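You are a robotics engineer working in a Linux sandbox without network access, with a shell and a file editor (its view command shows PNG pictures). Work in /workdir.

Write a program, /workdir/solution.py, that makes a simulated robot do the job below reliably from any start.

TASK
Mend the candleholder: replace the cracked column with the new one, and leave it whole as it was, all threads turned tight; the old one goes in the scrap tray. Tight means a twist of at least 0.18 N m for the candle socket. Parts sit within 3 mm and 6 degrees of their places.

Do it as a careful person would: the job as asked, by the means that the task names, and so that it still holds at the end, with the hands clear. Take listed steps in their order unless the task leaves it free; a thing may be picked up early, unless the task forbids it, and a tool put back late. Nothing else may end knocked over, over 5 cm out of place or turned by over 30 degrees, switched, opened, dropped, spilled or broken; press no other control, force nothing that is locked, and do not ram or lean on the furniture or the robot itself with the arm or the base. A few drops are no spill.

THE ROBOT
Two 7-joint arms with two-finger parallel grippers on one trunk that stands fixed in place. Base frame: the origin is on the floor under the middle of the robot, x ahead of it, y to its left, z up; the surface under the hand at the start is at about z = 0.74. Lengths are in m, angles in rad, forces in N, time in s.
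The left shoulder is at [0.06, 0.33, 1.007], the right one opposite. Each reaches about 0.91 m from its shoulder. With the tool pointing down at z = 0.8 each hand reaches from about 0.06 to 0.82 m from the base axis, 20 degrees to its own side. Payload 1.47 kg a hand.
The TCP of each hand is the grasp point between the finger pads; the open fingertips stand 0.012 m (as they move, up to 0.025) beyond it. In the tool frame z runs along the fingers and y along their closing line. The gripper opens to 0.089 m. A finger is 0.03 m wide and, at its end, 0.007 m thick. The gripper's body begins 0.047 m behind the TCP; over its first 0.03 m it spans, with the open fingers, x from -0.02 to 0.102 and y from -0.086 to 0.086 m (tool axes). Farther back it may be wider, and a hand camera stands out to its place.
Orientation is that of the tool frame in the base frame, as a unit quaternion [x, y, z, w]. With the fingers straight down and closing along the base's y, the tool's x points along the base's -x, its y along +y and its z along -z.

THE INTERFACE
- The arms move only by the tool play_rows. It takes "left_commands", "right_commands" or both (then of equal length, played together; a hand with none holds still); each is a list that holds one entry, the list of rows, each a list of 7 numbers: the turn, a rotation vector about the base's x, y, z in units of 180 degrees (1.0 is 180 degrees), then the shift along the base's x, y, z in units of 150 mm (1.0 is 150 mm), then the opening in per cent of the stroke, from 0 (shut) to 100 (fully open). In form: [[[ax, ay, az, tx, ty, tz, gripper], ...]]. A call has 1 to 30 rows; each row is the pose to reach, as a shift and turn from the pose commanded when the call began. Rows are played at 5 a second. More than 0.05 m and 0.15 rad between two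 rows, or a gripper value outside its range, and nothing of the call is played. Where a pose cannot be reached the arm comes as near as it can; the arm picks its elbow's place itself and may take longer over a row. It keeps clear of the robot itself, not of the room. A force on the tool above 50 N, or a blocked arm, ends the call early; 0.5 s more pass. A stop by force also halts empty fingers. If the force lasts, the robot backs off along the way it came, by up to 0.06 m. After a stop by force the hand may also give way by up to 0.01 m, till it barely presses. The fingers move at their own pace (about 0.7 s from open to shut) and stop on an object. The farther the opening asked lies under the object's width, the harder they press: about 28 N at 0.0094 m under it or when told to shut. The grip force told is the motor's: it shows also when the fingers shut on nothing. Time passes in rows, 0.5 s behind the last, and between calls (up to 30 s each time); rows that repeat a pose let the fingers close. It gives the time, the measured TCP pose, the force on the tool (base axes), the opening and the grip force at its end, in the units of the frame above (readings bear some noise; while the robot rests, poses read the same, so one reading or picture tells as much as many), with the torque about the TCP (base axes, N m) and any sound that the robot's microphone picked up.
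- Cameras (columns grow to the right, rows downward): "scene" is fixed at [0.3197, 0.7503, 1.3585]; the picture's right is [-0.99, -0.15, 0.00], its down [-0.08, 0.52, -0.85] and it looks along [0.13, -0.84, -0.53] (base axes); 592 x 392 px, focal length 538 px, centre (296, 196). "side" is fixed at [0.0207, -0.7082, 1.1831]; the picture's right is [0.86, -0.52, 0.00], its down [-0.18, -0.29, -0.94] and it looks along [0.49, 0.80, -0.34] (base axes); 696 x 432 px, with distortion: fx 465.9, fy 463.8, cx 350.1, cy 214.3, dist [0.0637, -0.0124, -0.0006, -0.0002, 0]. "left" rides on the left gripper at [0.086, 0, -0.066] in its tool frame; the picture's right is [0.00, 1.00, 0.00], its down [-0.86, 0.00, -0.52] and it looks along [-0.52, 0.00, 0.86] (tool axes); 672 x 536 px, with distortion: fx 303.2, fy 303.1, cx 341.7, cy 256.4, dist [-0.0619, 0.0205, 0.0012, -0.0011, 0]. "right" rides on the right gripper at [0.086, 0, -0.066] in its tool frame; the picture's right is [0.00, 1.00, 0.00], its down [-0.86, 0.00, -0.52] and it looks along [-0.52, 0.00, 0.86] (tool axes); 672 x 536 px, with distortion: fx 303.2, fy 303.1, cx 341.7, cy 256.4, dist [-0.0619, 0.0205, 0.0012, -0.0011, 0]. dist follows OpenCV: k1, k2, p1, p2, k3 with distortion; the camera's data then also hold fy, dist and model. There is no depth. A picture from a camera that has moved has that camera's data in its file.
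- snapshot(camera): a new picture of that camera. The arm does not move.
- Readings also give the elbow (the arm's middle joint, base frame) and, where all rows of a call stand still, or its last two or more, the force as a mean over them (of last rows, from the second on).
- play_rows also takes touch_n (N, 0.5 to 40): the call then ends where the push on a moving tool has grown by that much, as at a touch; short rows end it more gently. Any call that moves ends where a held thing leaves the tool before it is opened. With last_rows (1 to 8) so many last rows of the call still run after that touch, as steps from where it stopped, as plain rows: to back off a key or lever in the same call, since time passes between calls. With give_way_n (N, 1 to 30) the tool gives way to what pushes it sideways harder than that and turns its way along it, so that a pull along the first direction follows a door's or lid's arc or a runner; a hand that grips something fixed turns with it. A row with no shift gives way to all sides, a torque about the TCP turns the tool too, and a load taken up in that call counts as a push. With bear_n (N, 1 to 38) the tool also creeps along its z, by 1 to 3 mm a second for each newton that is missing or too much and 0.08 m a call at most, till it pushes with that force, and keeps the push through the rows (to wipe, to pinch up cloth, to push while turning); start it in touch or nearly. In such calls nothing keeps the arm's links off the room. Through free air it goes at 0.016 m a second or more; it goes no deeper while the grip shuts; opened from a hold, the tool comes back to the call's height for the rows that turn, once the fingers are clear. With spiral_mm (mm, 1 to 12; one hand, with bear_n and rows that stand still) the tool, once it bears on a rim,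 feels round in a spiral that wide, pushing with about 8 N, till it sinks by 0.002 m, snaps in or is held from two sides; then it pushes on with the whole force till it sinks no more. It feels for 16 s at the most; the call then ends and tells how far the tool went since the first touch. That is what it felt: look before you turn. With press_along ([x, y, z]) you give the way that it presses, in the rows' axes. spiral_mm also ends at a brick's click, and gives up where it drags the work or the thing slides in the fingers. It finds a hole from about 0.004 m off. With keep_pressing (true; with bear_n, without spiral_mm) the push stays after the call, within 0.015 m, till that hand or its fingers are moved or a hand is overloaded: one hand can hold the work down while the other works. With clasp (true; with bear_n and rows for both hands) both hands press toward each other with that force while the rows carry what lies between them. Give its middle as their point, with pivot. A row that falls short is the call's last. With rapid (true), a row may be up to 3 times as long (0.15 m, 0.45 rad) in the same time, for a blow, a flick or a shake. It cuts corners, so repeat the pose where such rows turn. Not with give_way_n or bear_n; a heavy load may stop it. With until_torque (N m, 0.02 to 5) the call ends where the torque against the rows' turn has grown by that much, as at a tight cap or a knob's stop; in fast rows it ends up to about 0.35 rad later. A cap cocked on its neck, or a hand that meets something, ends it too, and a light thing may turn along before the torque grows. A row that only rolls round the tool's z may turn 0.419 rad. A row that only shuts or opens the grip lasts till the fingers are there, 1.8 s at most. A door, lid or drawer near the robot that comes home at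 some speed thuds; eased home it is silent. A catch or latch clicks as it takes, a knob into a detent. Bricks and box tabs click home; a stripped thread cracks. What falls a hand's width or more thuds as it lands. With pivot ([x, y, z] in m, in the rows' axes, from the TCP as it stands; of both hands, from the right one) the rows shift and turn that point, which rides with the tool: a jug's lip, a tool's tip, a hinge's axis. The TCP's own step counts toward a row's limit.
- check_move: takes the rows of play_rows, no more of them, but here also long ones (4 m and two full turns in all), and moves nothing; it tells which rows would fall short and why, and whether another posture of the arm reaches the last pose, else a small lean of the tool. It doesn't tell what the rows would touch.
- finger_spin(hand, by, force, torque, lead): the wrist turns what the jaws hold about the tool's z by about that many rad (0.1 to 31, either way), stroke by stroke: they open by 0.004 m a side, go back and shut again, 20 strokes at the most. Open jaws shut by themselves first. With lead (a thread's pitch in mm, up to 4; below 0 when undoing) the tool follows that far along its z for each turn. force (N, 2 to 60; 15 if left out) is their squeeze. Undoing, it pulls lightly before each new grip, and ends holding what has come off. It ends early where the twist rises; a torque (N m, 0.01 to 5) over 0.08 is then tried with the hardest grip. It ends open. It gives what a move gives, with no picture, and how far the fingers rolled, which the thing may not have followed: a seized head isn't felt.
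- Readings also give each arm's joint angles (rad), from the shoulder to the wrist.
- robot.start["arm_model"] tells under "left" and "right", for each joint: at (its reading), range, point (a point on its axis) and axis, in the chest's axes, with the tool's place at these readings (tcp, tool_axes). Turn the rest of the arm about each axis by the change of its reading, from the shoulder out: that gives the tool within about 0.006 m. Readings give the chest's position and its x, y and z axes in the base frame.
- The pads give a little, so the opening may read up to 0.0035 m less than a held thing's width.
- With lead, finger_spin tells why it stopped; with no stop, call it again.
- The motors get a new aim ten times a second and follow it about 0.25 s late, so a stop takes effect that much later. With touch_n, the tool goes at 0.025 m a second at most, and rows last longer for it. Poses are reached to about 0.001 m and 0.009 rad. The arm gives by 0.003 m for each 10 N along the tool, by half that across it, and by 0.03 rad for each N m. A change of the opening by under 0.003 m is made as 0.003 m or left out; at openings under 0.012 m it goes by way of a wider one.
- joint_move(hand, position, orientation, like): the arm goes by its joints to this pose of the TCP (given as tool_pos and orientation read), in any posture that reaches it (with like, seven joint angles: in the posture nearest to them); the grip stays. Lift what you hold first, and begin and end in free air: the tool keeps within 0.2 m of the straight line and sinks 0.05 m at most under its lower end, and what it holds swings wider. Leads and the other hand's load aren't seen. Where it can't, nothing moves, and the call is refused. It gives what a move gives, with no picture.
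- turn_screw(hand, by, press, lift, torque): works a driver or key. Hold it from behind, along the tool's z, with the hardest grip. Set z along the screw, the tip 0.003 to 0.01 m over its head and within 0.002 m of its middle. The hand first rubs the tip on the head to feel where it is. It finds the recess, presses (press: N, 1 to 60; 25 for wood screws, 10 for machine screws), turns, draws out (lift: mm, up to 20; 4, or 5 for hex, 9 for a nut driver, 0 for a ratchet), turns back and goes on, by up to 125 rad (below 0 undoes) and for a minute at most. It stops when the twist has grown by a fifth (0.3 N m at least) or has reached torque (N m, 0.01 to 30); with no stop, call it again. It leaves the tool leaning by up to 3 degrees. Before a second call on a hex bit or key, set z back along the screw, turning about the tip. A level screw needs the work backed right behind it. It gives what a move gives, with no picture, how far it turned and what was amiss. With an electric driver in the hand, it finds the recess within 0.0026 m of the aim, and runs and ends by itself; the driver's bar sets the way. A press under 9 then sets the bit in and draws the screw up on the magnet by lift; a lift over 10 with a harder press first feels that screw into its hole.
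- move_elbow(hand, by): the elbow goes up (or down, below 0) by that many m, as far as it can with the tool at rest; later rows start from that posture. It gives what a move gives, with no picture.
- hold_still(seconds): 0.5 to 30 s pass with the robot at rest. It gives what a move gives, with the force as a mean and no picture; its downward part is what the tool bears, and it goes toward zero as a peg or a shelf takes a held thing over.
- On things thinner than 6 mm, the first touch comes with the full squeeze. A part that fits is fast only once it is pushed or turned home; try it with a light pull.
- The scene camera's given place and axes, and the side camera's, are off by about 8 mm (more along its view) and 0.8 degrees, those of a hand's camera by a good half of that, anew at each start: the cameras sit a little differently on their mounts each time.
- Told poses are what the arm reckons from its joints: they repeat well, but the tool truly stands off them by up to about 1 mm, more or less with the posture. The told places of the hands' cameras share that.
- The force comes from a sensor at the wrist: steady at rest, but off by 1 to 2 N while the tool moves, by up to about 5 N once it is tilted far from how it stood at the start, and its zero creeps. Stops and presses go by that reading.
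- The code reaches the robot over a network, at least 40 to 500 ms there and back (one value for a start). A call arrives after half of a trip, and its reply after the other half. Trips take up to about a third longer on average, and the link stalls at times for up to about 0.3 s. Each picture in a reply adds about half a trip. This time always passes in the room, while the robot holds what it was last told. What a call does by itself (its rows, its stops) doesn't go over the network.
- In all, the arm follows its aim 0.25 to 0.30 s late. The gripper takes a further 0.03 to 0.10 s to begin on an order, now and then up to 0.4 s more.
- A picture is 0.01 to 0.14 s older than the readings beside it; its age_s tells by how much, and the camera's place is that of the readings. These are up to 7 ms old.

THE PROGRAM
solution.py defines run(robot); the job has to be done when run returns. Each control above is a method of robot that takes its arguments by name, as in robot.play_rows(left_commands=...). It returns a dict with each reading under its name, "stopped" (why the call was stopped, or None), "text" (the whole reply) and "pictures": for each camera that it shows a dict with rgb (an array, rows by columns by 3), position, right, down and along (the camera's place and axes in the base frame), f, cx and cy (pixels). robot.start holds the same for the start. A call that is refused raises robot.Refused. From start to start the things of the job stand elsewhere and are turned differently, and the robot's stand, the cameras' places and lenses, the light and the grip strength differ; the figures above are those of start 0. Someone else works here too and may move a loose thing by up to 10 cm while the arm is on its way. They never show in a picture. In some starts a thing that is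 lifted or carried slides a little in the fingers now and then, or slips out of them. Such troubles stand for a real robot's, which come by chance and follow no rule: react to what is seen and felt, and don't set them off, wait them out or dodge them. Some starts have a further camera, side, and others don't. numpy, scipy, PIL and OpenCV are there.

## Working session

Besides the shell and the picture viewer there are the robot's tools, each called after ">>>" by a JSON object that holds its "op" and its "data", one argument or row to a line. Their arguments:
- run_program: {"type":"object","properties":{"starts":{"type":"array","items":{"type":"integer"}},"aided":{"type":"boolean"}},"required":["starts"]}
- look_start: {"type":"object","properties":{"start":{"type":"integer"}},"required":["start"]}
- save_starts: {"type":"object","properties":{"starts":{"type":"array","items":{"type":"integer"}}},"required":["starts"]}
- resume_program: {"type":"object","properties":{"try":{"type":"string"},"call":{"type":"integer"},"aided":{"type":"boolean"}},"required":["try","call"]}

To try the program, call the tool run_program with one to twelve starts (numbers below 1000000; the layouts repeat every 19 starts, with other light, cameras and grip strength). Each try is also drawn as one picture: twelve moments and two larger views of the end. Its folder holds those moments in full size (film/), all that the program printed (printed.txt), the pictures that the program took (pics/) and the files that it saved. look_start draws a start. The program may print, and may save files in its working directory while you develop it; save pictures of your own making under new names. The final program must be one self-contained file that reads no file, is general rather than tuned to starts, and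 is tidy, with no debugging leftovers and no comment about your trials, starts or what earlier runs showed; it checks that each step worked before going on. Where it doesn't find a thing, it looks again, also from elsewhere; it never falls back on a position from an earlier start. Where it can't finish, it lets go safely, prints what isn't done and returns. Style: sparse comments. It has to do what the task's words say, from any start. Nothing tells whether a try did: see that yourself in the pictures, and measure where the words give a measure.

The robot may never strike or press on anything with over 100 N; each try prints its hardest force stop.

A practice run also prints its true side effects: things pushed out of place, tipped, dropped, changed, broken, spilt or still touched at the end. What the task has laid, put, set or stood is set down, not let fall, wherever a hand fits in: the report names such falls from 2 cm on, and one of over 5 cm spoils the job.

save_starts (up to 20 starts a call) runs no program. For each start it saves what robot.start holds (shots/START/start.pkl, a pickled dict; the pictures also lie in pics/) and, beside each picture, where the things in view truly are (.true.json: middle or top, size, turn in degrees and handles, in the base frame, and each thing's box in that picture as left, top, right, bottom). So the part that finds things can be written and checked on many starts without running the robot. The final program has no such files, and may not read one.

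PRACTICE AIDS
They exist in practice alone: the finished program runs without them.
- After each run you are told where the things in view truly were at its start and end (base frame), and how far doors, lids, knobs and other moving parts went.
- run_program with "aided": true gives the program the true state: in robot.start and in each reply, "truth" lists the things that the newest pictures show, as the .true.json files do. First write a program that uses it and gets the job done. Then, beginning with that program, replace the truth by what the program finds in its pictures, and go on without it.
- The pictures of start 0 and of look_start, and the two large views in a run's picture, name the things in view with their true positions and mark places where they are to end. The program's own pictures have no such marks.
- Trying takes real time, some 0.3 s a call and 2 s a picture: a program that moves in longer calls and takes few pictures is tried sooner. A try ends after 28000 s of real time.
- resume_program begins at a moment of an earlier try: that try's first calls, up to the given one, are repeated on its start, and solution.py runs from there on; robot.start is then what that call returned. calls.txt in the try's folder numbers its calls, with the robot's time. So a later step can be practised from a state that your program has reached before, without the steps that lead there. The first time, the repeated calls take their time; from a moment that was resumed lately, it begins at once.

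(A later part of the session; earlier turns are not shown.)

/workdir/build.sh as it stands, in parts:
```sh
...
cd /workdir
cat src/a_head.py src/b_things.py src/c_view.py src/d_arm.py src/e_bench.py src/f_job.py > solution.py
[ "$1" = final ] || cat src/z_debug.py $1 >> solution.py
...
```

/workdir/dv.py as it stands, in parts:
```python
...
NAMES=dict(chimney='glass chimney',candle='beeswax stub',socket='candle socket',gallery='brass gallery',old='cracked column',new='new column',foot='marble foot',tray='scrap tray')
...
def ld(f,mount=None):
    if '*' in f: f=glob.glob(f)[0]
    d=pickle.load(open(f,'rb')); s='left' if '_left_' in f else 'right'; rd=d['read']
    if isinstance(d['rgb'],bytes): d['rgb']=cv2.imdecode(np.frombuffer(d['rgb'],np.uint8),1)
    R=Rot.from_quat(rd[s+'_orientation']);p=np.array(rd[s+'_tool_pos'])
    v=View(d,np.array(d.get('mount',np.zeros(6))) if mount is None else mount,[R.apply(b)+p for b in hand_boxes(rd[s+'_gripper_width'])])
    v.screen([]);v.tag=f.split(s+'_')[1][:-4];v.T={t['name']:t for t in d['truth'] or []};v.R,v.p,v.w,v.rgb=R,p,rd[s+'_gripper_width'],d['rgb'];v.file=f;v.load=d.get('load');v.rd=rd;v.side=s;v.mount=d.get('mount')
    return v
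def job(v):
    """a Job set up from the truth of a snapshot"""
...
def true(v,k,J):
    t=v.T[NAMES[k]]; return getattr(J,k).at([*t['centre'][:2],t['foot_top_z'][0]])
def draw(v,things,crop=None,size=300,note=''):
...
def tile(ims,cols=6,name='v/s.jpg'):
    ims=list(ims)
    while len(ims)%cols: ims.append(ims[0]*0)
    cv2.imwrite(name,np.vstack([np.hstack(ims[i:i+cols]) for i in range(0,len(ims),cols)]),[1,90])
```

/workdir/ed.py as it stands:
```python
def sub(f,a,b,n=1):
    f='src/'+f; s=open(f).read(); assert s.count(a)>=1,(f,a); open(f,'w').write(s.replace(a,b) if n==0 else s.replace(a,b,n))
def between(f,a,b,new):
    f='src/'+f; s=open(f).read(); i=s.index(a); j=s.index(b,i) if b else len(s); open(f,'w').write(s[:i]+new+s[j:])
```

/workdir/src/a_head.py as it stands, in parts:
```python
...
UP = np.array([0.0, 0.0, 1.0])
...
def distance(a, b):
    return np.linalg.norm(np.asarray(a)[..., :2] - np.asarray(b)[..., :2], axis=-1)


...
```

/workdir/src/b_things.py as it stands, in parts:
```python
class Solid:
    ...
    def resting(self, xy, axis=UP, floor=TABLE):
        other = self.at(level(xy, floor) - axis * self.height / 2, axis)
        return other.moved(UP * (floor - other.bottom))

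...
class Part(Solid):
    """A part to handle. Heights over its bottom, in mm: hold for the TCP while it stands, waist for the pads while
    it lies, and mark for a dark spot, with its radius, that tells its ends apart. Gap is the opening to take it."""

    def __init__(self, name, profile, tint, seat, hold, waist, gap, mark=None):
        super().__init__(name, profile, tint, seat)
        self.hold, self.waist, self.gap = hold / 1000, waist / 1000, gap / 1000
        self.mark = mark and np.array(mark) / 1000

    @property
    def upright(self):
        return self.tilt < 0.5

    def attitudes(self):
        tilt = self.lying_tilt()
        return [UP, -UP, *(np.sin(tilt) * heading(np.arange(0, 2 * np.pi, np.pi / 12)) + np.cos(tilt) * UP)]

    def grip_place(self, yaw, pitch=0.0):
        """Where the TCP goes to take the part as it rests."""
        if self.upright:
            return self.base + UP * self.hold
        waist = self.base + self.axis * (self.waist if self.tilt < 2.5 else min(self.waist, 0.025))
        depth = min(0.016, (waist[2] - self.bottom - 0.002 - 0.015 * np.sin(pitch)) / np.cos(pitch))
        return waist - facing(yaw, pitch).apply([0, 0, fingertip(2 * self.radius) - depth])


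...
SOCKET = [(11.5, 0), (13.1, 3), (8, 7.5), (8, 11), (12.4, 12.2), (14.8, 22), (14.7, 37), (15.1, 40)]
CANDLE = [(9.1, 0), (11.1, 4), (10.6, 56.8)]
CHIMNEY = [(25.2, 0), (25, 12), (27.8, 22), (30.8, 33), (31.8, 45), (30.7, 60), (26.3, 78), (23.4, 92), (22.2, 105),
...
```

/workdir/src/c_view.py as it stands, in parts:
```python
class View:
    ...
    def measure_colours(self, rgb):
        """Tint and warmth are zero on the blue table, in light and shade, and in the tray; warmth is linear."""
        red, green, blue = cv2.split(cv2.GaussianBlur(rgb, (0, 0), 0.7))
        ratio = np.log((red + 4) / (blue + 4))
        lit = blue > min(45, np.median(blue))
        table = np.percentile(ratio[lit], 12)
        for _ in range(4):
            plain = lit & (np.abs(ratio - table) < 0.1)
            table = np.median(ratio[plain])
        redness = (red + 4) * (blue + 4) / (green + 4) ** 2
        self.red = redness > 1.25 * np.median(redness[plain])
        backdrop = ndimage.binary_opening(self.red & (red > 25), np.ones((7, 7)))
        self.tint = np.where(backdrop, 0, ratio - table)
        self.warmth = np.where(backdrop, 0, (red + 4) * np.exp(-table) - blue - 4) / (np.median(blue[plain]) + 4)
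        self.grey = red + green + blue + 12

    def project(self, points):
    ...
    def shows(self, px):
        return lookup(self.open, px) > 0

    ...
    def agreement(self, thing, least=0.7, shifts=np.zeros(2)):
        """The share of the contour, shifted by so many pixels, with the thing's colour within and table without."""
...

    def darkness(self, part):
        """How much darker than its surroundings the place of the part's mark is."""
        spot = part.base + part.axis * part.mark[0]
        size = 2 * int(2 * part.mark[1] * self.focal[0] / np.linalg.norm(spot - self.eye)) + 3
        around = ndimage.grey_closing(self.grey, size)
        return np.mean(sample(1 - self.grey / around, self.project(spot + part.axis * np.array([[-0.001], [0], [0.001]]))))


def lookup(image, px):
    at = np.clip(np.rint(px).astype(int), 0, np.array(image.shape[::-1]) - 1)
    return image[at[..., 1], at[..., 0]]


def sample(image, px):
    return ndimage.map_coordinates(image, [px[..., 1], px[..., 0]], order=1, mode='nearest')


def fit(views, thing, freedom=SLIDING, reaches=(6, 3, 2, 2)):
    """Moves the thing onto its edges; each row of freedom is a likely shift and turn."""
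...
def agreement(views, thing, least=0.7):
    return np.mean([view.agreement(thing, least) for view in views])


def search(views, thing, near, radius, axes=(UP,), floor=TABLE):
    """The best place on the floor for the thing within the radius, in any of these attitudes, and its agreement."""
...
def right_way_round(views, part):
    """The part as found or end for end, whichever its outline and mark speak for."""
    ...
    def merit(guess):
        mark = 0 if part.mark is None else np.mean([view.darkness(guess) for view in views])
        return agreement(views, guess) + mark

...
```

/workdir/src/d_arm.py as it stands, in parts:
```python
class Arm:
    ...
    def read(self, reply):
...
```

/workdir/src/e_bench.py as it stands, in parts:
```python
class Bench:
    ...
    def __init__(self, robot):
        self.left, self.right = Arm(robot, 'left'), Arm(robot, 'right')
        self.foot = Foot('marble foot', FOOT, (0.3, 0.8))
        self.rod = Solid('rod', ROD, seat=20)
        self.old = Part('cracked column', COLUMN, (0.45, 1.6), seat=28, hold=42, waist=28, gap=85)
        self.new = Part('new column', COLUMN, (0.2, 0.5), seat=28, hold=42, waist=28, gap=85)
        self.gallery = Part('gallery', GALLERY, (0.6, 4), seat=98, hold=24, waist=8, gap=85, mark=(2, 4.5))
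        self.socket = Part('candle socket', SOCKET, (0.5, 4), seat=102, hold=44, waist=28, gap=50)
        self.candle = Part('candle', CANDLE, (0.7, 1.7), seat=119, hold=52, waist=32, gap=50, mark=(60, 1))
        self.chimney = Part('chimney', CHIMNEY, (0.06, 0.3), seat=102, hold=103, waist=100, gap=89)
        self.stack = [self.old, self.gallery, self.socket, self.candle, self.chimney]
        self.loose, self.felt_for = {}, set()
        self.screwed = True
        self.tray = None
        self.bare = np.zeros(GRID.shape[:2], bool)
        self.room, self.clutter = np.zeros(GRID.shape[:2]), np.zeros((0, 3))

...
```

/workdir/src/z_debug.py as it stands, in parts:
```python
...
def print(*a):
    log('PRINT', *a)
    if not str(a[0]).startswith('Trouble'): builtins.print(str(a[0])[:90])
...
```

View /workdir/v/s.jpg

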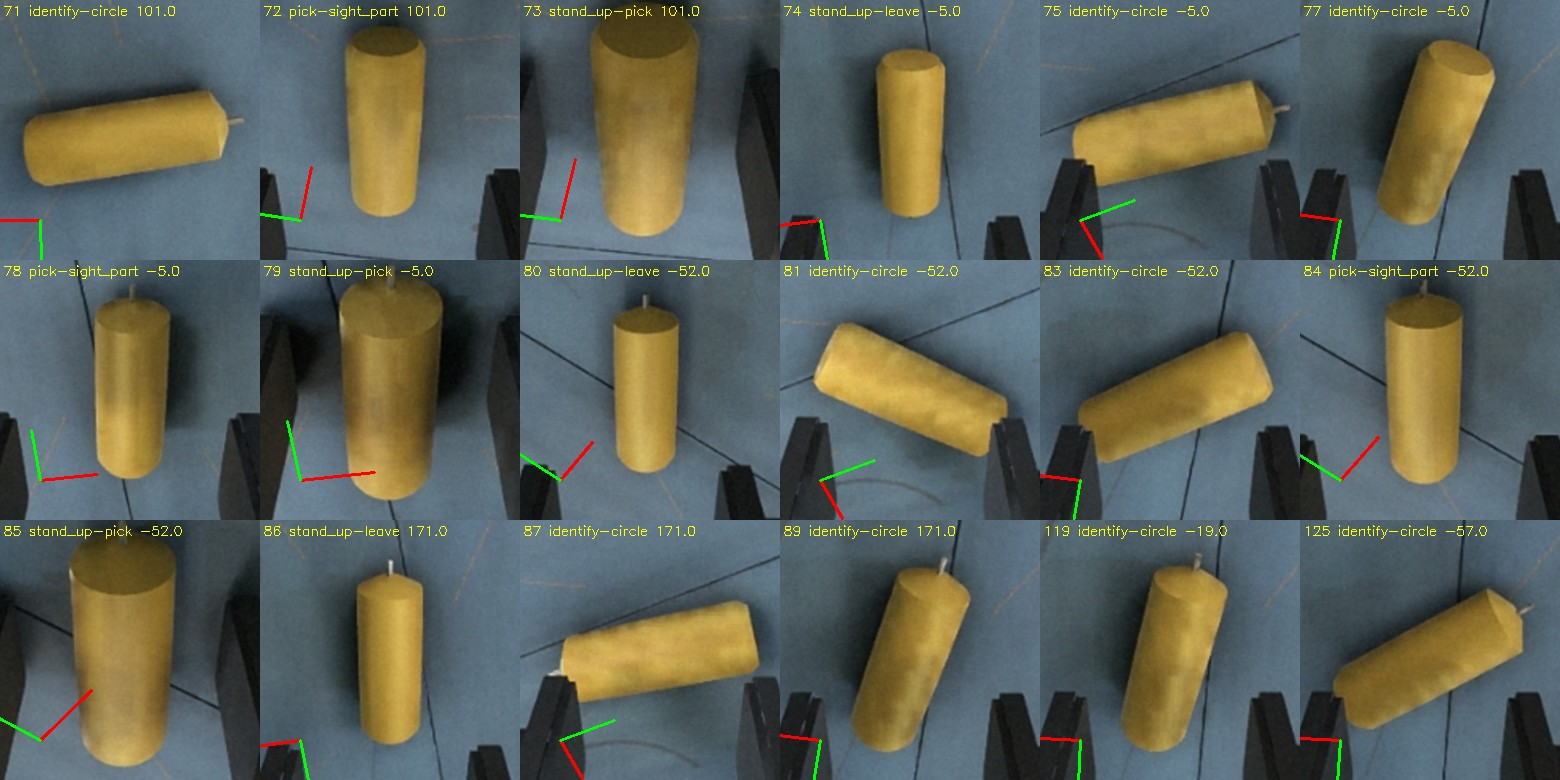

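```bash
cd /workdir && cat > t33.py <<'E'
from dv import *
import re
sets=[]
for run in ('018_start23','018_start33'):
    fs=sorted(glob.glob(f'runs/{run}/snap_*identify-circle*'))
    for i in range(0,len(fs),3): sets.append([ld(f) for f in fs[i:i+3]])
A=Part('candle',[(9.1,0),(11.1,4),(10.6,56.8)],(0.7,1.7),119,52,32,50,(60,1))
B=Part('candle',[(9.1,0),(11.1,4),(10.6,56.8),(2,60.5)],(0.7,1.7),119,52,32,50,(63.5,1))
def contrast(view,part,img):
    spot = part.base + part.axis * part.mark[0]
    size = 2 * int(2 * part.mark[1] * view.focal[0] / np.linalg.norm(spot - view.eye)) + 3
    return img,size,view.project(spot + part.axis * np.array([[-0.001], [0], [0.001]]))
ims=[]
for views in sets:
    t=views[0].T['beeswax stub']
    if t['tilt']<60: continue
    th,sc=search(views,B,np.array(t['centre']),0.03,B.attitudes())
    tw=fit(views,th.resting(th.middle,th.axis*[-1,-1,1],th.bottom))
    out=[]
    for g in th,tw:
        m=[]
        for v in views:
            img,size,px=contrast(v,g,v.tint)
            m.append(np.mean(sample(img-ndimage.grey_opening(img,size),px)))
        out.append('ag %.2f dark %.2f top %s err %s'%(agreement(views,g),np.mean([v.darkness(g) for v in views]),np.round(m,2),np.round((g.middle-t['centre'])*1e3,1)))
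    print(views[0].file[9:25],*out,sep=' | ')
    if len(ims)<12: ims+=[draw(v,[th],size=260) for v in views]
tile(ims)
E
python t33.py
```

```text
start23/snap_069 | ag 0.97 dark 0.04 top [0.22 0.02 0.28] err [0.6 1.5 0.1] | ag 0.89 dark 0.10 top [0.02 0.   0.01] err [3.  1.9 0.1]
start23/snap_075 | ag 0.75 dark 0.12 top [0.02 0.28 0.01] err [-0.5  2.   0.1] | ag 0.67 dark 0.05 top [0.   0.07 0.  ] err [-0.6  0.4  0.1]
start23/snap_081 | ag 0.70 dark 0.02 top [0.01 0.01 0.  ] err [-2.4  0.5  0.1] | ag 0.69 dark 0.04 top [0.03 0.36 0.02] err [0.3 2.2 0.1]
start23/snap_087 | ag 0.76 dark 0.02 top [0.04 0.08 0.25] err [0.3 1.8 0.1] | ag 0.75 dark 0.02 top [0.   0.01 0.02] err [0.8 4.3 0.1]
start23/snap_093 | ag 0.76 dark 0.05 top [0.05 0.   0.22] err [0.3 2.7 0.1] | ag 0.73 dark 0.09 top [0.   0.   0.03] err [1.3 4.7 0.1]
start23/snap_099 | ag 0.71 dark 0.07 top [0.   0.   0.29] err [-0.2  2.8  0.1] | ag 0.67 dark 0.08 top [0.03 0.01 0.03] err [0.8 4.4 0.1]
start23/snap_105 | ag 0.73 dark 0.09 top [0.04 0.23 0.07] err [-0.3  2.2  0.1] | ag 0.69 dark 0.07 top [0.   0.05 0.01] err [-0.6 -0.1  0.1]
start23/snap_111 | ag 0.73 dark 0.02 top [0.01 0.   0.01] err [-2.4  0.7  0.1] | ag 0.69 dark 0.10 top [0.04 0.4  0.  ] err [0.3 2.6 0.1]
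start23/snap_117 | ag 0.75 dark 0.01 top [0.   0.01 0.01] err [0.2 4.4 0.1] | ag 0.75 dark 0.04 top [0.01 0.12 0.37] err [-0.4  1.9  0.1]
start23/snap_123 | ag 0.82 dark 0.08 top [0.08 0.01 0.32] err [-0.2  2.6  0.1] | ag 0.79 dark 0.07 top [0.06 0.02 0.  ] err [1.6 4.  0.1]
start23/snap_129 | ag 0.74 dark 0.13 top [0.04 0.17 0.01] err [-0.7  2.6  0.1] | ag 0.70 dark 0.08 top [0.   0.07 0.  ] err [-0.8  0.4  0.1]
start23/snap_135 | ag 0.82 dark 0.11 top [0.03 0.36 0.  ] err [0.6 2.8 0.1] | ag 0.73 dark 0.03 top [0.01 0.02 0.01] err [-1.8  1.3  0.1]
start23/snap_141 | ag 0.78 dark 0.03 top [0.01 0.01 0.04] err [0.5 4.6 0.1] | ag 0.77 dark 0.02 top [0.02 0.06 0.34] err [-0.2  2.   0.1]
start33/snap_013 | ag 0.99 dark 0.03 top [0.12 0.21 0.  ] err [1.3 0.9 0.1] | ag 0.95 dark 0.12 top [0.   0.01 0.  ] err [-0.8 -0.9  0.1]
start33/snap_019 | ag 0.86 dark 0.06 top [0.15 0.41 0.01] err [0.8 0.8 0.1] | ag 0.72 dark 0.02 top [0.01 0.02 0.  ] err [-1.2 -0.4  0.1]
start33/snap_025 | ag 0.86 dark 0.08 top [0.28 0.01 0.29] err [0.3 1.1 0.1] | ag 0.78 dark 0.01 top [0.01 0.01 0.01] err [1.6 3.8 0.1]
start33/snap_031 | ag 0.87 dark 0.05 top [0.18 0.02 0.28] err [0.5 1.5 0.1] | ag 0.84 dark 0.06 top [0.   0.01 0.03] err [2.9 2.4 0.1]
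start33/snap_036 | ag 0.94 dark 0.08 top [0.16 0.01 0.12] err [0.7 0.5 0.1] | ag 0.86 dark 0.12 top [0. 0. 0.] err [2.8 1.1 0.1]
start33/snap_042 | ag 0.94 dark 0.04 top [0.01 0.2  0.25] err [0.6 0.7 0.1] | ag 0.77 dark 0.12 top [0.05 0.   0.  ] err [-1.1  1.8  0.1]
start33/snap_048 | ag 0.87 dark 0.06 top [0.01 0.32 0.08] err [1.2 0.9 0.1] | ag 0.80 dark 0.02 top [0.   0.02 0.01] err [-1.3  0.1  0.1]
start33/snap_054 | ag 0.83 dark 0.02 top [0.09 0.02 0.28] err [0.3 0.9 0.1] | ag 0.76 dark 0.01 top [0.01 0.01 0.03] err [1.3 3.3 0.1]
start33/snap_060 | ag 0.93 dark 0.05 top [0.19 0.02 0.18] err [0.1 0.7 0.1] | ag 0.85 dark 0.07 top [0.   0.   0.02] err [1.9 1.4 0.1]
start33/snap_066 | ag 0.85 dark 0.05 top [0.29 0.14 0.03] err [1.  1.3 0.1] | ag 0.77 dark 0.08 top [0.   0.02 0.01] err [ 0.2 -0.8  0.1]
start33/snap_072 | ag 0.83 dark 0.04 top [0.01 0.03 0.  ] err [-1.8  0.1  0.1] | ag 0.78 dark 0.04 top [0.03 0.35 0.  ] err [0.6 1.1 0.1]
```

View /workdir/v/s.jpg

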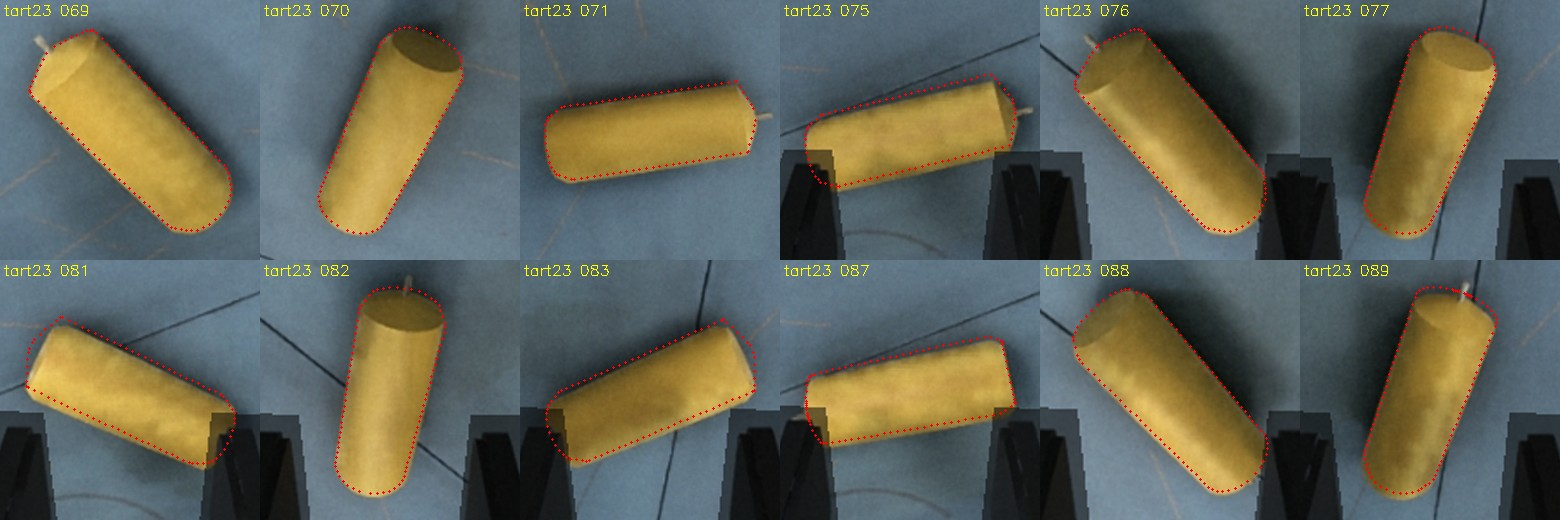

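```bash
cd /workdir && python - <<'E'
exec(open('ed.py').read())
between('c_view.py','    def darkness(self, part):','\n\ndef lookup','''    def marked(self, part):
        """How much the place of the part's mark stands out from its surroundings."""
        spot = part.base + part.axis * part.mark[0]
        size = 2 * int(2 * part.mark[1] * self.focal[0] / np.linalg.norm(spot - self.eye)) + 3
        tint = np.clip(50 + 100 * self.tint, 0, 255).astype(np.uint8)
        contrast = cv2.blur(cv2.absdiff(tint, cv2.medianBlur(tint, size)), (size // 3, size // 3)) / 100
        px = self.project(spot) + np.mgrid[-2:3, -2:3].reshape(2, -1).T
        return np.max(lookup(contrast, px) * self.shows(px))
''')
sub('c_view.py','np.mean([view.darkness(guess) for view in views])','max(view.marked(guess) for view in views)')
sub('c_view.py',"        self.grey = red + green + blue + 12\n","")
sub('b_things.py',"CANDLE = [(9.1, 0), (11.1, 4), (10.6, 56.8)]","CANDLE = [(9.1, 0), (11.1, 4), (10.6, 56.8), (2, 60)]")
sub('b_things.py',"mark for a dark spot, with its radius, that tells its ends apart","mark for a small spot, with its radius, that tells its ends apart")
sub('e_bench.py',"mark=(60, 1))","mark=(64, 1))")
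E
cat > t33.py <<'E'
from dv import *
sets=[]
for run in ('018_start23','018_start33'):
    fs=sorted(glob.glob(f'runs/{run}/snap_*identify-circle*'))
    for i in range(0,len(fs),3): sets.append([ld(f) for f in fs[i:i+3]])
for views in sets:
    t=views[0].T['beeswax stub']; B=job(views[0]).candle
    if t['tilt']<60: continue
    th,sc=search(views,B,np.array(t['centre']),0.03,B.attitudes())
    tw=fit(views,th.resting(th.middle,th.axis*[-1,-1,1],th.bottom))
    print(views[0].file[9:25],*['ag %.2f mark %s'%(agreement(views,g),np.round([v.marked(g) for v in views],2)) for g in (th,tw)],sep=' | ')
for k in 'gallery','candle':
  for f in sorted(glob.glob('runs/016*/snap_*leave*')+glob.glob('runs/018*/snap_*leave*')):
    v=ld(f); J=job(v)
    if NAMES[k] not in v.T or v.T[NAMES[k]]['tilt']>5: continue
    th=true(v,k,J)
    if distance(th.base,v.p)>0.02: continue
    th=fit([v],th); tw=fit([v],th.resting(th.middle,-UP))
    print(k,f[9:25],*['ag %.2f mark %.2f'%(v.agreement(g),v.marked(g)) for g in (th,tw)],sep=' | ')
E
python t33.py
```

```text
start23/snap_069 | ag 0.98 mark [0.28 0.03 0.31] | ag 0.90 mark [0.03 0.02 0.02]
start23/snap_075 | ag 0.73 mark [0.22 0.26 0.05] | ag 0.67 mark [0.   0.07 0.02]
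start23/snap_081 | ag 0.72 mark [0.01 0.02 0.01] | ag 0.69 mark [0.   0.27 0.  ]
start23/snap_087 | ag 0.78 mark [0.01 0.01 0.04] | ag 0.76 mark [0.   0.09 0.22]
start23/snap_093 | ag 0.77 mark [0.17 0.05 0.25] | ag 0.72 mark [0.02 0.02 0.06]
start23/snap_099 | ag 0.73 mark [0.17 0.03 0.33] | ag 0.66 mark [0.01 0.03 0.03]
start23/snap_105 | ag 0.73 mark [0.2  0.24 0.06] | ag 0.69 mark [0.   0.06 0.02]
start23/snap_111 | ag 0.75 mark [0.02 0.02 0.01] | ag 0.69 mark [0.   0.29 0.  ]
start23/snap_117 | ag 0.77 mark [0.   0.13 0.28] | ag 0.75 mark [0.01 0.01 0.03]
start23/snap_123 | ag 0.84 mark [0.27 0.02 0.3 ] | ag 0.79 mark [0.   0.01 0.  ]
start23/snap_129 | ag 0.73 mark [0.13 0.19 0.08] | ag 0.70 mark [0.   0.07 0.02]
start23/snap_135 | ag 0.82 mark [0.   0.29 0.  ] | ag 0.75 mark [0.04 0.02 0.01]
start23/snap_141 | ag 0.78 mark [0.01 0.01 0.04] | ag 0.76 mark [0.   0.11 0.25]
start33/snap_013 | ag 0.99 mark [0.17 0.13 0.12] | ag 0.96 mark [0.13 0.01 0.02]
start33/snap_019 | ag 0.81 mark [0.  0.3 0. ] | ag 0.74 mark [0.01 0.01 0.01]
start33/snap_025 | ag 0.84 mark [0.25 0.15 0.23] | ag 0.80 mark [0.01 0.01 0.04]
start33/snap_031 | ag 0.87 mark [0.29 0.04 0.23] | ag 0.84 mark [0.   0.02 0.  ]
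start33/snap_036 | ag 0.90 mark [0.21 0.01 0.3 ] | ag 0.85 mark [0.04 0.02 0.05]
start33/snap_042 | ag 0.94 mark [0.01 0.24 0.21] | ag 0.78 mark [0.08 0.   0.  ]
start33/snap_048 | ag 0.85 mark [0.   0.26 0.  ] | ag 0.80 mark [0.01 0.03 0.01]
start33/snap_054 | ag 0.81 mark [0.18 0.12 0.24] | ag 0.76 mark [0.03 0.01 0.06]
start33/snap_060 | ag 0.91 mark [0.29 0.01 0.27] | ag 0.81 mark [0.07 0.02 0.04]
start33/snap_066 | ag 0.82 mark [0.23 0.22 0.05] | ag 0.76 mark [0.   0.   0.02]
start33/snap_072 | ag 0.84 mark [0.01 0.03 0.01] | ag 0.78 mark [0.   0.27 0.  ]
gallery | start20/snap_026 | ag 1.00 mark 1.26 | ag 0.72 mark 0.06
gallery | start23/snap_026 | ag 0.99 mark 1.22 | ag 0.72 mark 0.06
gallery | start26/snap_026 | ag 0.98 mark 1.31 | ag 0.79 mark 0.08
gallery | start28/snap_028 | ag 0.98 mark 1.29 | ag 0.72 mark 0.08
gallery | start29/snap_026 | ag 1.00 mark 1.21 | ag 0.78 mark 0.09
gallery | start30/snap_026 | ag 1.00 mark 1.35 | ag 0.81 mark 0.09
gallery | start31/snap_026 | ag 1.00 mark 1.34 | ag 0.78 mark 0.07
gallery | start34/snap_026 | ag 0.99 mark 1.34 | ag 0.80 mark 0.09
gallery | start23/snap_026 | ag 0.99 mark 0.83 | ag 0.69 mark 0.06
gallery | start32/snap_044 | ag 0.90 mark 0.63 | ag 0.78 mark 0.15
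gallery | start35/snap_031 | ag 0.99 mark 1.40 | ag 0.77 mark 0.10
gallery | start36/snap_048 | ag 0.98 mark 1.28 | ag 0.77 mark 0.06
gallery | start38/snap_071 | ag 0.99 mark 1.24 | ag 0.76 mark 0.07
gallery | start40/snap_026 | ag 0.99 mark 1.27 | ag 0.76 mark 0.06
candle | start20/snap_012 | ag 1.00 mark 0.20 | ag 1.00 mark 0.02
candle | start23/snap_012 | ag 1.00 mark 0.57 | ag 1.00 mark 0.02
candle | start26/snap_012 | ag 1.00 mark 0.33 | ag 1.00 mark 0.03
candle | start28/snap_012 | ag 1.00 mark 0.22 | ag 1.00 mark 0.01
candle | start29/snap_012 | ag 1.00 mark 0.34 | ag 1.00 mark 0.03
candle | start30/snap_012 | ag 1.00 mark 0.28 | ag 1.00 mark 0.03
candle | start31/snap_012 | ag 1.00 mark 0.35 | ag 1.00 mark 0.03
candle | start32/snap_012 | ag 1.00 mark 0.24 | ag 1.00 mark 0.04
candle | start33/snap_012 | ag 1.00 mark 0.65 | ag 1.00 mark 0.03
candle | start34/snap_012 | ag 1.00 mark 0.39 | ag 1.00 mark 0.02
candle | start23/snap_012 | ag 1.00 mark 0.39 | ag 0.99 mark 0.04
candle | start32/snap_012 | ag 1.00 mark 0.23 | ag 1.00 mark 0.04
candle | start35/snap_017 | ag 1.00 mark 0.36 | ag 1.00 mark 0.05
candle | start36/snap_028 | ag 1.00 mark 0.34 | ag 1.00 mark 0.02
candle | start38/snap_012 | ag 1.00 mark 0.33 | ag 1.00 mark 0.02
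candle | start40/snap_012 | ag 1.00 mark 0.43 | ag 1.00 mark 0.02
```

```bash
cd /workdir && cat > t34.py <<'E'
from dv import *
ims=[]
views=[ld(f'runs/018_start35/snap_{n:03d}_*') for n in (50,51,52)]
J=job(views[0]); t=views[0].T['new column']
th,sc=search(views,J.new,np.array(t['centre']),0.03,J.new.attitudes()); th=right_way_round(views,th)
for v in views+[ld('runs/018_start35/snap_053_*')]:
    f=fit([v],th); print(v.tag,v.agreement(th),v.agreement(f),v.agreement(f,1),np.round((f.middle-th.middle)*1e3,1), search([v],J.new,th.middle,.04,[th.axis])[1])
    ims.append(draw(v,[f],crop=1,size=380))
tile(ims,4)
E
python t34.py
```

```text
identify-circle 0.6866221957736545 0.6755110846625434 0.6755110846625434 [-0.1  0.   0. ] 0.6755110846625434
identify-circle 0.776833258734809 0.7791124979654948 0.7791124979654948 [0.4 0.1 0. ] 0.7791124979654948
identify-circle 0.6744186046511628 0.6744186046511628 0.6744186046511628 [-0.6 -0.2  0. ] 0.6744186046511628
pick-sight_part 0.5587945302327474 0.5666186014811198 0.5666186014811198 [0.4 0.6 0. ] 0.5666186014811198
```

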